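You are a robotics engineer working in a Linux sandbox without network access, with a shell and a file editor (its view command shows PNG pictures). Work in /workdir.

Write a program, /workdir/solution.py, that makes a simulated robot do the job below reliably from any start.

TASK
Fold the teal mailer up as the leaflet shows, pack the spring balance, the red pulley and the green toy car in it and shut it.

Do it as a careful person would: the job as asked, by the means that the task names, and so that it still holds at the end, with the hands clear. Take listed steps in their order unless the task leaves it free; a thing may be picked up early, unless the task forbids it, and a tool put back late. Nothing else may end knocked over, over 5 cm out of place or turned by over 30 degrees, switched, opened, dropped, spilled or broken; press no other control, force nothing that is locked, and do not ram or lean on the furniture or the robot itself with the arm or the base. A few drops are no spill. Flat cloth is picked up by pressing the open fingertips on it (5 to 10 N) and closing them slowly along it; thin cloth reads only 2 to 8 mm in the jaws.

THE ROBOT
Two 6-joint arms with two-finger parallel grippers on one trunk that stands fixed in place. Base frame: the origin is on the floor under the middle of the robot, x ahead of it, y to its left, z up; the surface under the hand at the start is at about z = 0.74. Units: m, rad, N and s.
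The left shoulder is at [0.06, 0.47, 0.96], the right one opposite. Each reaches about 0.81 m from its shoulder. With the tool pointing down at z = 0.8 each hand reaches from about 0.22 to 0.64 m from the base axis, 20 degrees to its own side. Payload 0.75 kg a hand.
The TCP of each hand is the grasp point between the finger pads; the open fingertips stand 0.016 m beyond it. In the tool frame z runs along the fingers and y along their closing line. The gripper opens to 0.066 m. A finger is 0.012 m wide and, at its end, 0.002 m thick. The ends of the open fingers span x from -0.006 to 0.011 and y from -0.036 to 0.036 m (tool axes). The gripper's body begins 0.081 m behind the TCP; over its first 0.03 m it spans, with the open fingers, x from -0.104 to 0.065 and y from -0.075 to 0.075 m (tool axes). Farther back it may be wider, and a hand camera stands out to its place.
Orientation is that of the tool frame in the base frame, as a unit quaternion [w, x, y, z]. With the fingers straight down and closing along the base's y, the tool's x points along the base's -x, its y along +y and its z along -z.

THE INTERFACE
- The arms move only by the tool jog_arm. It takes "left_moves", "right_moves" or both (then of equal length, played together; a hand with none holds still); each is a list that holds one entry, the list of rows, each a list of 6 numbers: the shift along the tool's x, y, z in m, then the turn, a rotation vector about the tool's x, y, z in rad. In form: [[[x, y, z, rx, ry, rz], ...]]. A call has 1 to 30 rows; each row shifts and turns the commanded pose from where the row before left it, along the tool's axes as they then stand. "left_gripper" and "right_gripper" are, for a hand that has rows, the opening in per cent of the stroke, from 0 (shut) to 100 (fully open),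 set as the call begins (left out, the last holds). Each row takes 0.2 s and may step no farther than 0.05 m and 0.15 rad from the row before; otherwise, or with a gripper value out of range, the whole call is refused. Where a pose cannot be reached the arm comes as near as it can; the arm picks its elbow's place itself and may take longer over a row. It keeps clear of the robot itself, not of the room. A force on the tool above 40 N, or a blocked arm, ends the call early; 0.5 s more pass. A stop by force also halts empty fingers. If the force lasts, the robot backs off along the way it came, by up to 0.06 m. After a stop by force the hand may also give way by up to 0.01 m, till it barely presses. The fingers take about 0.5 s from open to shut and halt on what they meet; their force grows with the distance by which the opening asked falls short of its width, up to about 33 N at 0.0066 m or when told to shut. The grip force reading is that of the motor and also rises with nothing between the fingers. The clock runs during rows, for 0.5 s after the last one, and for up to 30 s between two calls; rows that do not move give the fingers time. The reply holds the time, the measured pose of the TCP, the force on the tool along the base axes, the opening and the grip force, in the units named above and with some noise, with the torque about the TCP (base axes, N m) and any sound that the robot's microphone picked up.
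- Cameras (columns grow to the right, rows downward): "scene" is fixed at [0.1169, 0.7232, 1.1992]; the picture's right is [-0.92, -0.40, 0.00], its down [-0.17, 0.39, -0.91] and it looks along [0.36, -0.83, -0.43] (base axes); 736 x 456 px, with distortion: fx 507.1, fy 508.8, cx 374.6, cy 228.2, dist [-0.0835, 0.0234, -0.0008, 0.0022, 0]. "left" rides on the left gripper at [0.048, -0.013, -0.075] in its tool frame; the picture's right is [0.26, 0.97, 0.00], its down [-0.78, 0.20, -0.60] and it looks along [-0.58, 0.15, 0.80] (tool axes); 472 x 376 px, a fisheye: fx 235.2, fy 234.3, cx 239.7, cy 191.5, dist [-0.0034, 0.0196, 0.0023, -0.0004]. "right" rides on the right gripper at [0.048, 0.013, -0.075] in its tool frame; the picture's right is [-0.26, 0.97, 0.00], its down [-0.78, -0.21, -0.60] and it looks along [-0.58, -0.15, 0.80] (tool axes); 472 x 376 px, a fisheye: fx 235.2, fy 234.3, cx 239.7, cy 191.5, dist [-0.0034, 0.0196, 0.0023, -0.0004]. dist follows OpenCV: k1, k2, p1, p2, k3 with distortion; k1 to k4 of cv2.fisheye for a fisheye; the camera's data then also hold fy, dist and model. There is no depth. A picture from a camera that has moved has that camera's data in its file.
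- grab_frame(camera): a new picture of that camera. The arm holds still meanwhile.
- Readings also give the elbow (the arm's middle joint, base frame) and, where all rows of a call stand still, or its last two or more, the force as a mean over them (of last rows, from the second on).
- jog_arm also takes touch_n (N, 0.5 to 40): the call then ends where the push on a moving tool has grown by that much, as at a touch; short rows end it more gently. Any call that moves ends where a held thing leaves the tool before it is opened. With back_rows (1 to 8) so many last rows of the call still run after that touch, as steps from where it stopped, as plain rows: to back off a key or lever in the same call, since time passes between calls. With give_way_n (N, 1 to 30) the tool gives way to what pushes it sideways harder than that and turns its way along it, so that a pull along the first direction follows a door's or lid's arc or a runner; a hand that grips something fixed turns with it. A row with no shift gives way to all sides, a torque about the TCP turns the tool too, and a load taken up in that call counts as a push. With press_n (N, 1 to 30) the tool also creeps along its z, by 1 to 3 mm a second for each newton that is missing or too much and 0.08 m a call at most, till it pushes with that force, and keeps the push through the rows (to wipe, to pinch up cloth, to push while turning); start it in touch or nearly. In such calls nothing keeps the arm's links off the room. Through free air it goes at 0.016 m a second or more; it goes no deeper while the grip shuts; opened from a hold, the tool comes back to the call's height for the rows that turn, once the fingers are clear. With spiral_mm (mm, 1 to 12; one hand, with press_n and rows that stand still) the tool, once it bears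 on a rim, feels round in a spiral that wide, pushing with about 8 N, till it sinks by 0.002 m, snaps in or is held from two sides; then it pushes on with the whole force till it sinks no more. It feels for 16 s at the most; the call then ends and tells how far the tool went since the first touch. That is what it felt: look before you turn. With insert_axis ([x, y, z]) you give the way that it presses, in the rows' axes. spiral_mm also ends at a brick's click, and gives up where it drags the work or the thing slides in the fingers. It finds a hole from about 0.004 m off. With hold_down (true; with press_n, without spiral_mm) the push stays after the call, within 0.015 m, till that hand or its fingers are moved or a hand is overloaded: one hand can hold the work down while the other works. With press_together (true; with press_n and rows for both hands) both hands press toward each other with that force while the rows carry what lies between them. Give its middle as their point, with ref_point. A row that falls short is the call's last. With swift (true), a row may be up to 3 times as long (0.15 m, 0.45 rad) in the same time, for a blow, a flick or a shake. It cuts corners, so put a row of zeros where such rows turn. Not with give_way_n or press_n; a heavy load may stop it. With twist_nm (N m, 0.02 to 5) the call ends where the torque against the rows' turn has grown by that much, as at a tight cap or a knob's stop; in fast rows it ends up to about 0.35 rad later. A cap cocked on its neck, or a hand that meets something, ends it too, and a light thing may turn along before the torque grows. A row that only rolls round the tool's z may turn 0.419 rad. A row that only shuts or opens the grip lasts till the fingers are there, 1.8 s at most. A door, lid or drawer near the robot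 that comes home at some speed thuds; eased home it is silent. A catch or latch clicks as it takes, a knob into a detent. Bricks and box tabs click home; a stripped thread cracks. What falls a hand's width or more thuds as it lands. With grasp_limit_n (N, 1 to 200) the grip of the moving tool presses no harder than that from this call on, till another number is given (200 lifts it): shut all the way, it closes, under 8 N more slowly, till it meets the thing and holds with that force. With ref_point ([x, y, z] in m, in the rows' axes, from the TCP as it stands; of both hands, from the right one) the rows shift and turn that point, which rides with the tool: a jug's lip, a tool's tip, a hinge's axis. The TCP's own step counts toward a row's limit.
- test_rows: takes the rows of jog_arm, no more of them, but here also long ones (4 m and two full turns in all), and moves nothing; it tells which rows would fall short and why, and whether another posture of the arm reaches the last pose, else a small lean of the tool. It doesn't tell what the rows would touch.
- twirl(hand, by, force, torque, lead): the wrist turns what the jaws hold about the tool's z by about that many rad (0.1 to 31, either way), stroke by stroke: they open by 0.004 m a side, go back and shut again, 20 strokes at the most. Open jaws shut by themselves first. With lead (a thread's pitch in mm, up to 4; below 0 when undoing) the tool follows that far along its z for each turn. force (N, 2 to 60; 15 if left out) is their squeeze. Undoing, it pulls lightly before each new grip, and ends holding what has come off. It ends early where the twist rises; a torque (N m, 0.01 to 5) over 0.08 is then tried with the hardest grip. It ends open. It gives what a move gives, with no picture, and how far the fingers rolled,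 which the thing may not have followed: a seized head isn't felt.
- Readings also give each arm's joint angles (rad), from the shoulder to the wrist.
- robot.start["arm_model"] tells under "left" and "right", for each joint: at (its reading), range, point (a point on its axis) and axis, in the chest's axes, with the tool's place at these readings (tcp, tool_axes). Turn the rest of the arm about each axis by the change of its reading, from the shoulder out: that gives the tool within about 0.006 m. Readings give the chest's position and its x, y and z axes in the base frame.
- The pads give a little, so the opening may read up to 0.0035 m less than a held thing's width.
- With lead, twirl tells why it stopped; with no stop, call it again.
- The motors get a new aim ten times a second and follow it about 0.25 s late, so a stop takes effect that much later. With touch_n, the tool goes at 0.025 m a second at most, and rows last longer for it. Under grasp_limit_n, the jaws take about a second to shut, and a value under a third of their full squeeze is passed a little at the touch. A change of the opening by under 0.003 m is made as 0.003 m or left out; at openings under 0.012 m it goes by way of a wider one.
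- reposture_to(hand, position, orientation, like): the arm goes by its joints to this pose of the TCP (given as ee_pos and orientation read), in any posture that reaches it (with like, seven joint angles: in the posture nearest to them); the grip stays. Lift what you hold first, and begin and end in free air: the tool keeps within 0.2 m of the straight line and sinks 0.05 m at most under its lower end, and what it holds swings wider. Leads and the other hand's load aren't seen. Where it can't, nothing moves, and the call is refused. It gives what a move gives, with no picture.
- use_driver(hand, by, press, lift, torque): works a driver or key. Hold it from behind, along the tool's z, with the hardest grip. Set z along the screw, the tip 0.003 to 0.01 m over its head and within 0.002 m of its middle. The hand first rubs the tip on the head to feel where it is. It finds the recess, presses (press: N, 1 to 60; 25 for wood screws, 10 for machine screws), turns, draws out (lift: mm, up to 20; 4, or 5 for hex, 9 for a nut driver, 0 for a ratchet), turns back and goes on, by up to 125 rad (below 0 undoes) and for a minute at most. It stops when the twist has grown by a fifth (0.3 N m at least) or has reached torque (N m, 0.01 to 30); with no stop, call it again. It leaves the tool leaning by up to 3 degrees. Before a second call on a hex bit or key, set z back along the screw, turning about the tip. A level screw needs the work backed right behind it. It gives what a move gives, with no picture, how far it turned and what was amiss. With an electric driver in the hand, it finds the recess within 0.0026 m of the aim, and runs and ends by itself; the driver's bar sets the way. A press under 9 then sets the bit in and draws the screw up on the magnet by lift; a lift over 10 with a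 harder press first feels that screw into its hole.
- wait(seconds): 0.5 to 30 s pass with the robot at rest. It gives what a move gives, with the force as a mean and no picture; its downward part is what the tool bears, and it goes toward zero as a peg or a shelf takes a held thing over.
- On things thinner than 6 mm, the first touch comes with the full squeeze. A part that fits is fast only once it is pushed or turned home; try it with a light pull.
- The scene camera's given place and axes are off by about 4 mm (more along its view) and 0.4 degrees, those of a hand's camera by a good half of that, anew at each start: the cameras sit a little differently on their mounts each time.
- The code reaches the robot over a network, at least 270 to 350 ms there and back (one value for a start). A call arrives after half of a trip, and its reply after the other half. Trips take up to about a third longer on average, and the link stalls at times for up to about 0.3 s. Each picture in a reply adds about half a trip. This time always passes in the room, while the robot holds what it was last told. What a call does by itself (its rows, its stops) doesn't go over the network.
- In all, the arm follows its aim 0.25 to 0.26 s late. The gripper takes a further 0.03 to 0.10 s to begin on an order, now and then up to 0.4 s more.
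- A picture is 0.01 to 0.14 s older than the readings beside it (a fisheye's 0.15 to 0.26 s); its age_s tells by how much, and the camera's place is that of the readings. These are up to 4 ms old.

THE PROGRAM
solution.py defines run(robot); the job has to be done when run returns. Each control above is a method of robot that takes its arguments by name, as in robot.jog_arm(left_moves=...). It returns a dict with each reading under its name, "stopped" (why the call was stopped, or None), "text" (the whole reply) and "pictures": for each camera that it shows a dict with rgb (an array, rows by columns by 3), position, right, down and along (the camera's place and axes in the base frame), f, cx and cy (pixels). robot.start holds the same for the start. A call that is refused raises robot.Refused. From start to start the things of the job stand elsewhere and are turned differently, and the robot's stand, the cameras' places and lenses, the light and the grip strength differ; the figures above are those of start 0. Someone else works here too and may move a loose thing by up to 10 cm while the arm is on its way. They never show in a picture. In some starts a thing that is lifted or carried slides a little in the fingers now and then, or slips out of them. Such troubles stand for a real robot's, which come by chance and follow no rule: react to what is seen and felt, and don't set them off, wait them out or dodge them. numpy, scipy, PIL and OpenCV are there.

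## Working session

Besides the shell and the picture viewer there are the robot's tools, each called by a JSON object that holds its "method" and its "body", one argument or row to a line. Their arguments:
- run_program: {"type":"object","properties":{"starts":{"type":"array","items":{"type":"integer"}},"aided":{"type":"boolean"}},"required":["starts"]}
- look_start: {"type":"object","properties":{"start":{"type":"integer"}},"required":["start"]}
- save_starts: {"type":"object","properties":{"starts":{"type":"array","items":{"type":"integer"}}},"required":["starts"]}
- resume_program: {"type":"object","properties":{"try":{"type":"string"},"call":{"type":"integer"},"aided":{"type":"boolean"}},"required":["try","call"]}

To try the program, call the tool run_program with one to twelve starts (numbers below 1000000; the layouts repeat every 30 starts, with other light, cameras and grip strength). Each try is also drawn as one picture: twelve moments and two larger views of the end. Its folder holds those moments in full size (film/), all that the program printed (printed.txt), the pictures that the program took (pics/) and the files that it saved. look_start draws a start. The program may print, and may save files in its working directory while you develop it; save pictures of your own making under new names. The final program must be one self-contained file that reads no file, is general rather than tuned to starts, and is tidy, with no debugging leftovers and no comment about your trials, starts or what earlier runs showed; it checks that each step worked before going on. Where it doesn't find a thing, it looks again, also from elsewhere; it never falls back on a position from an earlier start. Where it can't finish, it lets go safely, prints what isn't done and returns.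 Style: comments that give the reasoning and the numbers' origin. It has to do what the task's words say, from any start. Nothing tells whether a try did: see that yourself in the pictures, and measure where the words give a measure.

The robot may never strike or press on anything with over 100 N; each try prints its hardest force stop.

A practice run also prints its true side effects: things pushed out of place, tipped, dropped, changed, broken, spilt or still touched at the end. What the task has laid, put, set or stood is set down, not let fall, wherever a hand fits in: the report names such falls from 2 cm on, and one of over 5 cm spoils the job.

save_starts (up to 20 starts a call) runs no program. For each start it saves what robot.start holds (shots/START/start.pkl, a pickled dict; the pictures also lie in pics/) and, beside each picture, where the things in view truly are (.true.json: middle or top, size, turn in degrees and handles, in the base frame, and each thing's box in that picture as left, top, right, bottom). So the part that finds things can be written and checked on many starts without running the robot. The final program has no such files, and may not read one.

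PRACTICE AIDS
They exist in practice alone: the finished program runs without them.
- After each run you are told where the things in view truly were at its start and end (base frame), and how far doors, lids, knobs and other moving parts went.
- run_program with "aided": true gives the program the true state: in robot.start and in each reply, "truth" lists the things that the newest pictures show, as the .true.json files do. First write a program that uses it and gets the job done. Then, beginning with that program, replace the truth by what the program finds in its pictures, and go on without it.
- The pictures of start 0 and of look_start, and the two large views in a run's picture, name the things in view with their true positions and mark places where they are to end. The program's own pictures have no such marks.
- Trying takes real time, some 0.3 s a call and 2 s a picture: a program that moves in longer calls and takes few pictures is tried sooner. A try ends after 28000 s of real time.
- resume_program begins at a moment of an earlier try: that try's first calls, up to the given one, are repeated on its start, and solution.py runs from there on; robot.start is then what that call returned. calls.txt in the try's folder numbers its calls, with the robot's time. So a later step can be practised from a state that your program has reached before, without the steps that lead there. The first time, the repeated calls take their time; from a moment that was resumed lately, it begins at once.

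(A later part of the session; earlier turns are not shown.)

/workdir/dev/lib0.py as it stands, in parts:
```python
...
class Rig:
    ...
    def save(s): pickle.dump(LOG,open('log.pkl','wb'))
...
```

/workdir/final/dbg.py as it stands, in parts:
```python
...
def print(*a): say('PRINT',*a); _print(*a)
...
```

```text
truly, at the end (base frame, m): teal mailer left wall top middle [0.361, 0.165, 0.801], turned to 88.4 degrees (shut 90.0, open 0.0); teal mailer right wall top middle [0.354, -0.006, 0.801], turned to 87.9 degrees (shut 90.0, open 0.0); teal mailer left lid wing middle [0.361, 0.157, 0.777], turned to 89.0 degrees (shut 90.0, open 0.0); teal mailer left outer wall middle [0.361, 0.168, 0.771], turned to 89.5 degrees (shut 90.0, open 0.0); teal mailer right lid wing middle [0.355, 0.003, 0.777], turned to 90.5 degrees (shut 90.0, open 0.0); teal mailer left inner wall middle [0.36, 0.161, 0.772], turned to 90.9 degrees (shut 90.0, open 0.0); teal mailer right outer wall middle [0.354, -0.009, 0.771], turned to 89.5 degrees (shut 90.0, open 0.0); teal mailer right inner wall middle [0.354, -0.002, 0.772], turned to 91.4 degrees (shut 90.0, open 0.0); teal mailer lid middle [0.357, 0.08, 0.798], turned to 91.2 degrees (shut 90.0, open 0.0); teal mailer back wall middle [0.411, 0.077, 0.771], turned to 91.3 degrees (shut 90.0, open 0.0); teal mailer tuck flap middle [0.306, 0.082, 0.77], turned to 88.3 degrees (shut 90.0, open 0.0); teal mailer front wall middle [0.303, 0.082, 0.771], turned to 89.1 degrees (shut 90.0, open 0.0); goods board middle [0.379, -0.27, 0.754], turned -32.0 degrees; mailer leaflet middle [0.764, 0.072, 0.873], turned -106.0 degrees
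truly, parts that move: teal mailer right outer wall turns from 90 (shut) to 0 (open) degrees: -0 at the start, -6.3 to 92 on the way, 89.5 at the end; teal mailer right front ear turns from 90 (shut) to 0 (open) degrees: -0 at the start, -9.5 to 140.2 on the way, 89.5 at the end; teal mailer right wall top turns from 90 (shut) to 0 (open) degrees: 0 at the start, -0.4 to 91 on the way, 87.9 at the end; teal mailer front wall turns from 90 (shut) to 0 (open) degrees: 0 at the start, -0.2 to 141 on the way, 89.1 at the end; teal mailer right back ear turns from 90 (shut) to 0 (open) degrees: 0 at the start, -8.9 to 146.4 on the way, 89.5 at the end; teal mailer back wall turns from 90 (shut) to 0 (open) degrees: -0 at the start, -0 to 91.3 on the way, 91.3 at the end; teal mailer right inner wall turns from 90 (shut) to 0 (open) degrees: 0 at the start, 0 to 111.1 on the way, 91.4 at the end; green car rear left wheel turns from 0 (shut) to 360 (open) degrees: 0 at the start, -16.5 to 0 on the way, -12.5 at the end
The goods are packed and the lid is seen shut.

start 101: the program ran to its end; ended at 1756 s after 839 calls; force stops 0; side effects: none; picture: runs/076_start101/film.png
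truly, at the start (base frame, m): teal mailer middle [0.351, 0.073, 0.741], turned -111.0 degrees; spring balance middle [0.522, -0.248, 0.77], turned -91.0 degrees; teal mailer inside top [0.355, 0.072, 0.743], turned -111.0 degrees; red pulley middle [0.592, -0.247, 0.77], turned -91.0 degrees; green toy car middle [0.452, -0.245, 0.774], turned -91.0 degrees; teal mailer front wall middle [0.273, 0.102, 0.741], turned to 0.0 degrees (shut 90.0, open 0.0); teal mailer right front ear middle [0.236, 0.0, 0.741], turned to -0.0 degrees (shut 90.0, open 0.0); teal mailer right outer wall middle [0.31, -0.037, 0.741], turned to -0.0 degrees (shut 90.0, open 0.0); teal mailer right wall top middle [0.298, -0.068, 0.741], turned to 0.0 degrees (shut 90.0, open 0.0); teal mailer back wall middle [0.43, 0.044, 0.741], turned to -0.0 degrees (shut 90.0, open 0.0); teal mailer right inner wall middle [0.287, -0.098, 0.741], turned to 0.0 degrees (shut 90.0, open 0.0); teal mailer left front ear middle [0.313, 0.204, 0.741], turned to -0.0 degrees (shut 90.0, open 0.0); goods board middle [0.522, -0.245, 0.754], turned -91.0 degrees; teal mailer right back ear middle [0.39, -0.057, 0.741], turned to 0.0 degrees (shut 90.0, open 0.0); teal mailer left outer wall middle [0.393, 0.184, 0.741], turned to -0.0 degrees (shut 90.0, open 0.0); teal mailer left wall top middle [0.404, 0.214, 0.741], turned to 0.0 degrees (shut 90.0, open 0.0)
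truly, at the end (base frame, m): teal mailer left wall top middle [0.361, 0.17, 0.801], turned to 89.7 degrees (shut 90.0, open 0.0); teal mailer right wall top middle [0.356, 0.0, 0.8], turned to 91.3 degrees (shut 90.0, open 0.0); teal mailer left lid wing middle [0.362, 0.161, 0.777], turned to 92.2 degrees (shut 90.0, open 0.0); teal mailer left outer wall middle [0.362, 0.173, 0.771], turned to 89.5 degrees (shut 90.0, open 0.0); teal mailer right lid wing middle [0.357, 0.009, 0.777], turned to 93.0 degrees (shut 90.0, open 0.0); teal mailer left inner wall middle [0.361, 0.166, 0.772], turned to 89.6 degrees (shut 90.0, open 0.0); teal mailer right outer wall middle [0.356, -0.004, 0.771], turned to 89.5 degrees (shut 90.0, open 0.0); teal mailer right inner wall middle [0.356, 0.003, 0.771], turned to 88.0 degrees (shut 90.0, open 0.0); teal mailer lid middle [0.359, 0.085, 0.798], turned to 91.5 degrees (shut 90.0, open 0.0); teal mailer back wall middle [0.412, 0.083, 0.771], turned to 91.1 degrees (shut 90.0, open 0.0); teal mailer front wall middle [0.304, 0.087, 0.771], turned to 89.4 degrees (shut 90.0, open 0.0); goods board middle [0.522, -0.245, 0.754], turned -91.0 degrees
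truly, parts that move: teal mailer front wall turns from 90 (shut) to 0 (open) degrees: 0 at the start, -0.1 to 138.9 on the way, 89.4 at the end; teal mailer right front ear turns from 90 (shut) to 0 (open) degrees: -0 at the start, -5.8 to 145.6 on the way, 89.5 at the end; teal mailer right outer wall turns from 90 (shut) to 0 (open) degrees: -0 at the start, -7.5 to 92.2 on the way, 89.5 at the end; teal mailer right wall top turns from 90 (shut) to 0 (open) degrees: 0 at the start, -0.5 to 92.5 on the way, 91.3 at the end; teal mailer back wall turns from 90 (shut) to 0 (open) degrees: -0 at the start, -0.4 to 91.3 on the way, 91.1 at the end; teal mailer right inner wall turns from 90 (shut) to 0 (open) degrees: 0 at the start, 0 to 110.9 on the way, 88 at the end; teal mailer left front ear turns from 90 (shut) to 0 (open) degrees: -0 at the start, -30.6 to 143 on the way, 89.5 at the end; teal mailer right back ear turns from 90 (shut) to 0 (open) degrees: 0 at the start, -9.6 to 147.3 on the way, 89.5 at the end
Once more: lift the left flap
Once more: lift the left flap
Once more: lift the left flap
The goods are packed and the lid is seen shut.

start 102: the program ran to its end; ended at 1667 s after 762 calls; force stops 0; side effects: none; picture: runs/076_start102/film.png
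truly, at the start (base frame, m): teal mailer middle [0.31, 0.051, 0.741], turned -104.0 degrees; spring balance middle [0.402, -0.331, 0.77], turned -115.0 degrees; teal mailer inside top [0.314, 0.05, 0.743], turned -104.0 degrees; red pulley middle [0.467, -0.359, 0.77], turned -115.0 degrees; green toy car middle [0.34, -0.299, 0.774], turned -115.0 degrees; green car front right wheel middle [0.321, -0.316, 0.768], turned to 0.0 degrees (shut 0.0, open 360.0); teal mailer right outer wall middle [0.281, -0.063, 0.741], turned to -0.0 degrees (shut 90.0, open 0.0); green car rear right wheel middle [0.341, -0.274, 0.768], turned to 0.0 degrees (shut 0.0, open 360.0); teal mailer right wall top middle [0.273, -0.095, 0.741], turned to 0.0 degrees (shut 90.0, open 0.0); teal mailer right front ear middle [0.204, -0.034, 0.741], turned to -0.0 degrees (shut 90.0, open 0.0); teal mailer right back ear middle [0.363, -0.074, 0.741], turned to 0.0 degrees (shut 90.0, open 0.0); teal mailer front wall middle [0.23, 0.072, 0.741], turned to 0.0 degrees (shut 90.0, open 0.0); teal mailer back wall middle [0.391, 0.031, 0.741], turned to -0.0 degrees (shut 90.0, open 0.0); teal mailer right inner wall middle [0.265, -0.126, 0.741], turned to 0.0 degrees (shut 90.0, open 0.0); goods board middle [0.403, -0.328, 0.754], turned -115.0 degrees; teal mailer right lid wing middle [0.447, -0.085, 0.741], turned to 0.0 degrees (shut 90.0, open 0.0)
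truly, at the end (base frame, m): teal mailer middle [0.353, 0.076, 0.741], turned -93.0 degrees; teal mailer right wall top middle [0.348, -0.009, 0.801], turned to 88.1 degrees (shut 90.0, open 0.0); teal mailer left wall top middle [0.358, 0.161, 0.801], turned to 88.3 degrees (shut 90.0, open 0.0); teal mailer right lid wing middle [0.349, -0.001, 0.777], turned to 89.8 degrees (shut 90.0, open 0.0); teal mailer left lid wing middle [0.358, 0.154, 0.777], turned to 89.0 degrees (shut 90.0, open 0.0); teal mailer right outer wall middle [0.348, -0.012, 0.771], turned to 89.5 degrees (shut 90.0, open 0.0); teal mailer left outer wall middle [0.358, 0.165, 0.771], turned to 89.5 degrees (shut 90.0, open 0.0); teal mailer right inner wall middle [0.348, -0.005, 0.772], turned to 91.2 degrees (shut 90.0, open 0.0); teal mailer left inner wall middle [0.358, 0.158, 0.772], turned to 91.0 degrees (shut 90.0, open 0.0); teal mailer lid middle [0.353, 0.076, 0.798], turned to 91.2 degrees (shut 90.0, open 0.0); teal mailer back wall middle [0.406, 0.073, 0.771], turned to 91.3 degrees (shut 90.0, open 0.0); teal mailer tuck flap middle [0.302, 0.079, 0.77], turned to 88.3 degrees (shut 90.0, open 0.0); teal mailer front wall middle [0.299, 0.08, 0.771], turned to 89.1 degrees (shut 90.0, open 0.0); goods board middle [0.404, -0.328, 0.754], turned -115.0 degrees
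truly, parts that move: green car front right wheel turns from 0 (shut) to 360 (open) degrees: 0 at the start, -1 to 0 on the way, -1 at the end; teal mailer right outer wall turns from 90 (shut) to 0 (open) degrees: -0 at the start, -7.4 to 92.2 on the way, 89.5 at the end; green car rear right wheel turns from 0 (shut) to 360 (open) degrees: 0 at the start, -0.3 to 0 on the way, -0.3 at the end; teal mailer right wall top turns from 90 (shut) to 0 (open) degrees: 0 at the start, -0.4 to 90.7 on the way, 88.1 at the end; teal mailer right front ear turns from 90 (shut) to 0 (open) degrees: -0 at the start, -7.1 to 145.1 on the way, 89.5 at the end; teal mailer right back ear turns from 90 (shut) to 0 (open) degrees: 0 at the start, -9 to 148.2 on the way, 89.4 at the end; teal mailer front wall turns from 90 (shut) to 0 (open) degrees: 0 at the start, 0 to 139.9 on the way, 89.1 at the end; teal mailer back wall turns from 90 (shut) to 0 (open) degrees: -0 at the start, -0.3 to 140.5 on the way, 91.3 at the end
Once more: lift the right flap
The goods are packed and the lid is seen shut.

start 103: the program ran to its end; ended at 1806 s after 850 calls; force stops 0; side effects: none; picture: runs/076_start103/film.png
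truly, at the start (base frame, m): teal mailer middle [0.275, 0.096, 0.741], turned -124.0 degrees; spring balance middle [0.399, -0.286, 0.77], turned 127.0 degrees; teal mailer inside top [0.278, 0.094, 0.743], turned -124.0 degrees; red pulley middle [0.344, -0.33, 0.77], turned 127.0 degrees; green toy car middle [0.457, -0.247, 0.774], turned 127.0 degrees; teal mailer back wall middle [0.345, 0.049, 0.741], turned to -0.0 degrees (shut 90.0, open 0.0); teal mailer lid middle [0.412, 0.004, 0.741], turned to -0.0 degrees (shut 90.0, open 0.0); teal mailer right back ear middle [0.283, -0.04, 0.741], turned to 0.0 degrees (shut 90.0, open 0.0); teal mailer right lid wing middle [0.358, -0.078, 0.741], turned to 0.0 degrees (shut 90.0, open 0.0); teal mailer left back ear middle [0.404, 0.14, 0.741], turned to 0.0 degrees (shut 90.0, open 0.0); goods board middle [0.4, -0.288, 0.754], turned 127.0 degrees; teal mailer left lid wing middle [0.468, 0.085, 0.741], turned to 0.0 degrees (shut 90.0, open 0.0); teal mailer tuck flap middle [0.477, -0.04, 0.741], turned to -0.0 degrees (shut 90.0, open 0.0); teal mailer right outer wall middle [0.209, -0.002, 0.741], turned to -0.0 degrees (shut 90.0, open 0.0); teal mailer right wall top middle [0.191, -0.03, 0.741], turned to 0.0 degrees (shut 90.0, open 0.0); teal mailer left outer wall middle [0.341, 0.194, 0.741], turned to -0.0 degrees (shut 90.0, open 0.0)
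truly, at the end (base frame, m): teal mailer left wall top middle [0.355, 0.165, 0.801], turned to 88.1 degrees (shut 90.0, open 0.0); teal mailer right wall top middle [0.351, -0.005, 0.801], turned to 88.9 degrees (shut 90.0, open 0.0); teal mailer left lid wing middle [0.356, 0.157, 0.777], turned to 91.8 degrees (shut 90.0, open 0.0); teal mailer left outer wall middle [0.355, 0.169, 0.771], turned to 89.5 degrees (shut 90.0, open 0.0); teal mailer left inner wall middle [0.355, 0.162, 0.772], turned to 91.2 degrees (shut 90.0, open 0.0); teal mailer right lid wing middle [0.352, 0.003, 0.777], turned to 90.5 degrees (shut 90.0, open 0.0); teal mailer right outer wall middle [0.351, -0.008, 0.771], turned to 89.5 degrees (shut 90.0, open 0.0); teal mailer right inner wall middle [0.351, -0.001, 0.772], turned to 90.4 degrees (shut 90.0, open 0.0); teal mailer lid middle [0.353, 0.08, 0.798], turned to 91.3 degrees (shut 90.0, open 0.0); teal mailer back wall middle [0.406, 0.079, 0.771], turned to 91.2 degrees (shut 90.0, open 0.0); teal mailer tuck flap middle [0.302, 0.081, 0.77], turned to 88.2 degrees (shut 90.0, open 0.0); teal mailer front wall middle [0.299, 0.081, 0.771], turned to 89.2 degrees (shut 90.0, open 0.0); goods board middle [0.4, -0.288, 0.754], turned 127.0 degrees; mailer leaflet middle [0.733, 0.098, 0.873], turned -80.0 degrees
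truly, parts that move: teal mailer back wall turns from 90 (shut) to 0 (open) degrees: -0 at the start, -0.4 to 139.9 on the way, 91.2 at the end; teal mailer lid turns from 90 (shut) to 0 (open) degrees: -0 at the start, -61.7 to 91.4 on the way, 91.3 at the end; teal mailer right back ear turns from 90 (shut) to 0 (open) degrees: 0 at the start, -7.7 to 147.7 on the way, 89.7 at the end; teal mailer right lid wing turns from 90 (shut) to 0 (open) degrees: 0 at the start, 0 to 153.7 on the way, 90.5 at the end; teal mailer left back ear turns from 90 (shut) to 0 (open) degrees: 0 at the start, -29.9 to 145 on the way, 89.5 at the end; teal mailer left lid wing turns from 90 (shut) to 0 (open) degrees: 0 at the start, -1.4 to 153.8 on the way, 91.8 at the end; teal mailer tuck flap turns from 90 (shut) to 0 (open) degrees: -0 at the start, -0 to 118.5 on the way, 88.2 at the end; teal mailer right outer wall turns from 90 (shut) to 0 (open) degrees: -0 at the start, -7 to 93.4 on the way, 89.5 at the end
Once more: lift the right flap
Setback (spring balance): something is in the way
The goods are packed and the lid is seen shut.

start 105: the program ran to its end; ended at 1716 s after 831 calls; force stops 0; side effects: none; picture: runs/076_start105/film.png
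truly, at the start (base frame, m): teal mailer middle [0.367, 0.167, 0.741], turned -80.0 degrees; spring balance middle [0.381, -0.239, 0.77], turned 33.0 degrees; teal mailer inside top [0.371, 0.168, 0.743], turned -80.0 degrees; red pulley middle [0.341, -0.182, 0.77], turned 33.0 degrees; green toy car middle [0.417, -0.299, 0.774], turned 33.0 degrees; goods board middle [0.379, -0.241, 0.754], turned 33.0 degrees; green car front left wheel middle [0.431, -0.278, 0.768], turned to 0.0 degrees (shut 0.0, open 360.0); green car rear left wheel middle [0.393, -0.303, 0.768], turned to 0.0 degrees (shut 0.0, open 360.0); teal mailer right inner wall middle [0.398, -0.014, 0.741], turned to 0.0 degrees (shut 90.0, open 0.0); teal mailer right wall top middle [0.392, 0.018, 0.741], turned to 0.0 degrees (shut 90.0, open 0.0); teal mailer right front ear middle [0.304, 0.046, 0.741], turned to -0.0 degrees (shut 90.0, open 0.0); teal mailer front wall middle [0.285, 0.153, 0.741], turned to 0.0 degrees (shut 90.0, open 0.0); teal mailer right outer wall middle [0.387, 0.051, 0.741], turned to -0.0 degrees (shut 90.0, open 0.0); teal mailer left front ear middle [0.268, 0.261, 0.741], turned to -0.0 degrees (shut 90.0, open 0.0); teal mailer right back ear middle [0.466, 0.073, 0.741], turned to 0.0 degrees (shut 90.0, open 0.0); teal mailer back wall middle [0.45, 0.181, 0.741], turned to -0.0 degrees (shut 90.0, open 0.0)
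truly, at the end (base frame, m): teal mailer left wall top middle [0.348, 0.164, 0.801], turned to 89.0 degrees (shut 90.0, open 0.0); teal mailer right wall top middle [0.354, -0.006, 0.801], turned to 89.1 degrees (shut 90.0, open 0.0); teal mailer left lid wing middle [0.349, 0.155, 0.777], turned to 92.8 degrees (shut 90.0, open 0.0); teal mailer left outer wall middle [0.347, 0.167, 0.771], turned to 89.5 degrees (shut 90.0, open 0.0); teal mailer left inner wall middle [0.348, 0.16, 0.772], turned to 90.3 degrees (shut 90.0, open 0.0); teal mailer right lid wing middle [0.355, 0.002, 0.777], turned to 90.6 degrees (shut 90.0, open 0.0); teal mailer right outer wall middle [0.355, -0.01, 0.771], turned to 89.5 degrees (shut 90.0, open 0.0); teal mailer right inner wall middle [0.354, -0.002, 0.772], turned to 90.2 degrees (shut 90.0, open 0.0); teal mailer lid middle [0.351, 0.079, 0.798], turned to 91.3 degrees (shut 90.0, open 0.0); teal mailer back wall middle [0.404, 0.081, 0.771], turned to 91.3 degrees (shut 90.0, open 0.0); teal mailer tuck flap middle [0.3, 0.077, 0.77], turned to 88.3 degrees (shut 90.0, open 0.0); teal mailer front wall middle [0.297, 0.077, 0.771], turned to 89.2 degrees (shut 90.0, open 0.0); goods board middle [0.379, -0.241, 0.754], turned 33.0 degrees; mailer leaflet middle [0.769, 0.145, 0.873], turned -95.0 degrees
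truly, parts that move: green car front left wheel turns from 0 (shut) to 360 (open) degrees: 0 at the start, -2.3 to 2.5 on the way, 2.5 at the end; green car rear left wheel turns from 0 (shut) to 360 (open) degrees: 0 at the start, -11.7 to 0 on the way, -6.7 at the end; teal mailer right inner wall turns from 90 (shut) to 0 (open) degrees: 0 at the start, 0 to 111.1 on the way, 90.2 at the end; teal mailer right wall top turns from 90 (shut) to 0 (open) degrees: 0 at the start, -0.5 to 90.9 on the way, 89.1 at the end; teal mailer right front ear turns from 90 (shut) to 0 (open) degrees: -0 at the start, -9.8 to 139.8 on the way, 89.5 at the end; teal mailer front wall turns from 90 (shut) to 0 (open) degrees: 0 at the start, 0 to 141.1 on the way, 89.2 at the end; teal mailer right outer wall turns from 90 (shut) to 0 (open) degrees: -0 at the start, -7.7 to 92.2 on the way, 89.5 at the end; teal mailer left front ear turns from 90 (shut) to 0 (open) degrees: -0 at the start, -30.8 to 144.1 on the way, 89.5 at the end
Once more: lift the right flap
The goods are packed and the lid is seen shut.
```

```bash
cd /workdir && python3 - <<'E'
from PIL import Image, ImageDraw
import os,glob,re
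S=[91,93,94,97,98,99,101,102,103,105]
W=Image.new('RGB',(472*4,300*5))
for i,s in enumerate(S):
    P=sorted(glob.glob(f'runs/076_start{s}/pics/*.png'), key=lambda p:int(os.path.basename(p).split('_')[0]))
    cams=[os.path.basename(p)[:-4].split('_')[1] for p in P]
    # last lone right picture (not followed by a scene picture): the check of the packed box
    k=max(j for j in range(len(P)-1) if cams[j]=='right' and cams[j+1]!='scene')
    a=Image.open(P[k]).convert('RGB').crop((90,20,400,217)).resize((472,300))
    b=Image.open(sorted(glob.glob(f'runs/076_start{s}/film/*.png'))[-1]).convert('RGB').resize((472,300))
    ImageDraw.Draw(a).text((4,4),f'{s} {os.path.basename(P[k])}',fill='yellow')
    W.paste(a,((i%2)*944,(i//2)*300)); W.paste(b,((i%2)*944+472,(i//2)*300))
W.save('/tmp/sum076.png')
E
```

```text
(no output)
```

View /tmp/sum076.png

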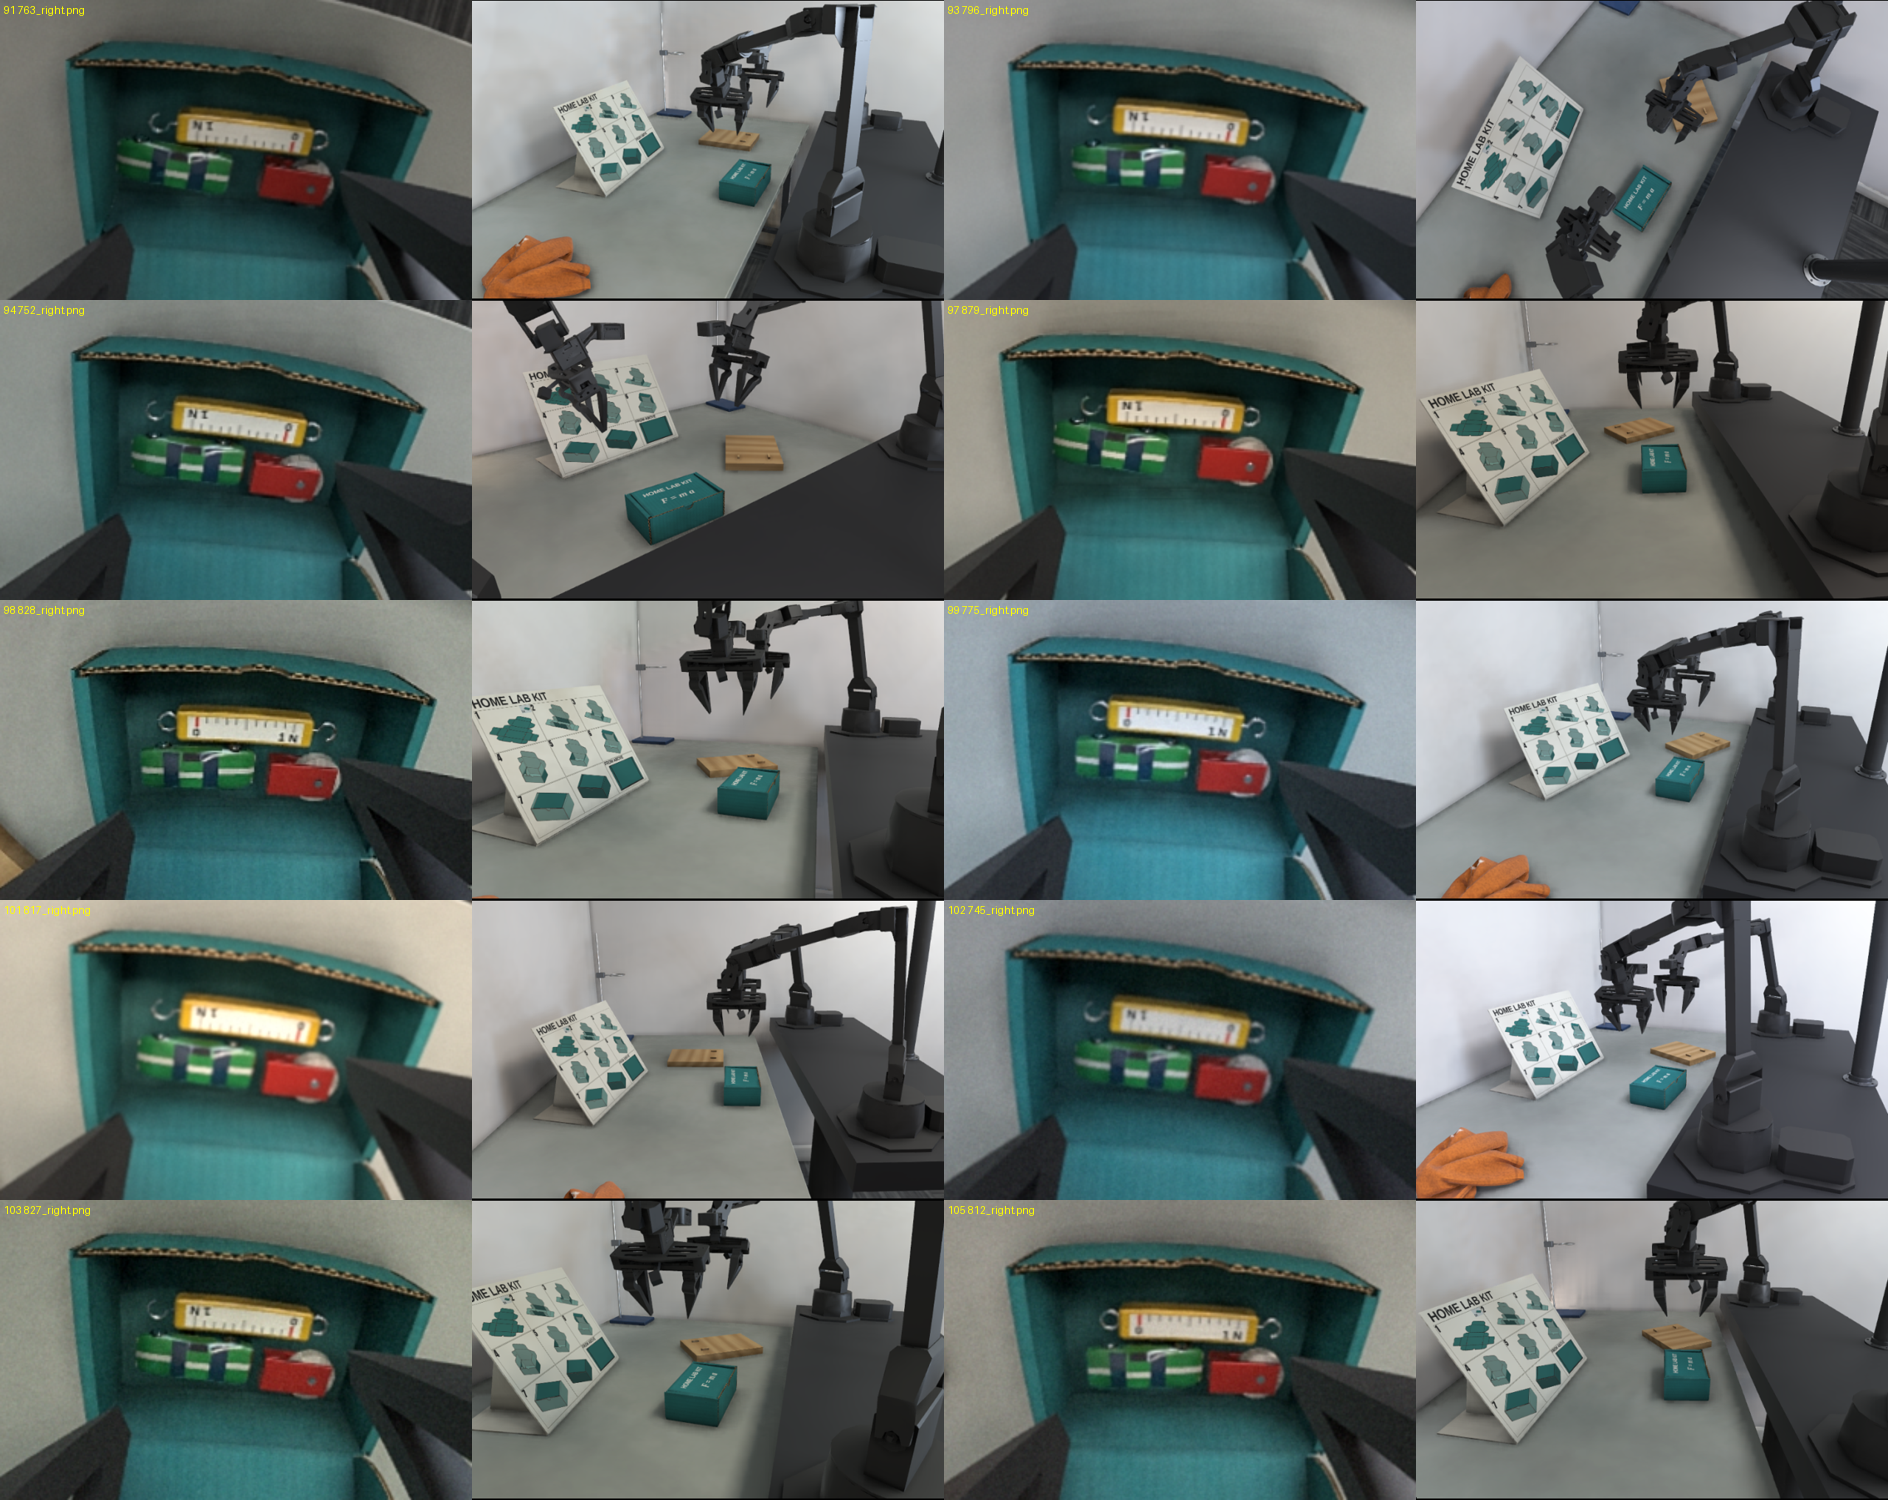

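```bash
cd /workdir && cmp solution.py runs/076_start98/solution.py && echo "delivered file = tested file"; grep -n -E "truth|pickle|open\(|TEST|imwrite|\.save\(" solution.py; grep -n "^import\|^from" solution.py; python3 - <<'E'
from PIL import Image, ImageDraw
import os,glob
P=sorted(glob.glob('/workdir/runs/076_start98/pics/*_scene.png'), key=lambda p:int(os.path.basename(p).split('_')[0]))
P=[p for p in P if int(os.path.basename(p).split('_')[0])>828]
print([os.path.basename(p) for p in P])
W=Image.new('RGB',(260*min(len(P),5),260*((len(P)+4)//5)))
for i,p in enumerate(P):
    a=Image.open(p).convert('RGB').crop((300,130,560,390)); ImageDraw.Draw(a).text((3,3),os.path.basename(p),fill='red')
    W.paste(a,((i%5)*260,(i//5)*260))
W.save('/tmp/lid98.png')
E
```

```text
delivered file = tested file
17:import itertools
18:import math
19:from dataclasses import dataclass
21:import cv2
22:import numpy as np
23:from scipy.optimize import least_squares
24:from scipy.spatial import cKDTree
25:from scipy.spatial.transform import Rotation
['833_scene.png', '845_scene.png', '856_scene.png', '892_scene.png', '904_scene.png', '918_scene.png', '954_scene.png']
```

View /tmp/lid98.png

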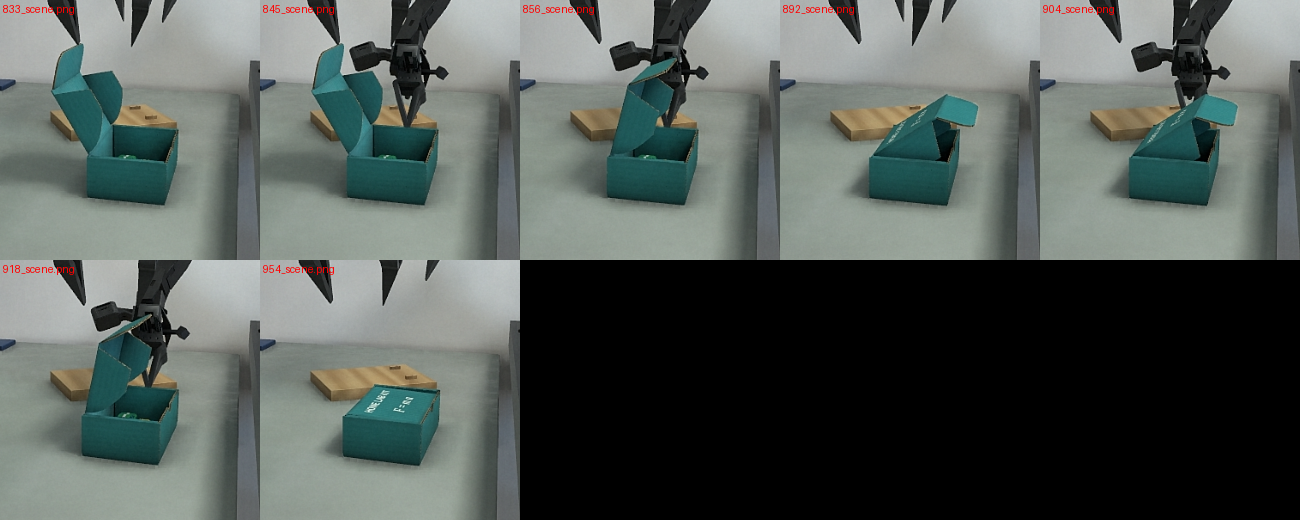

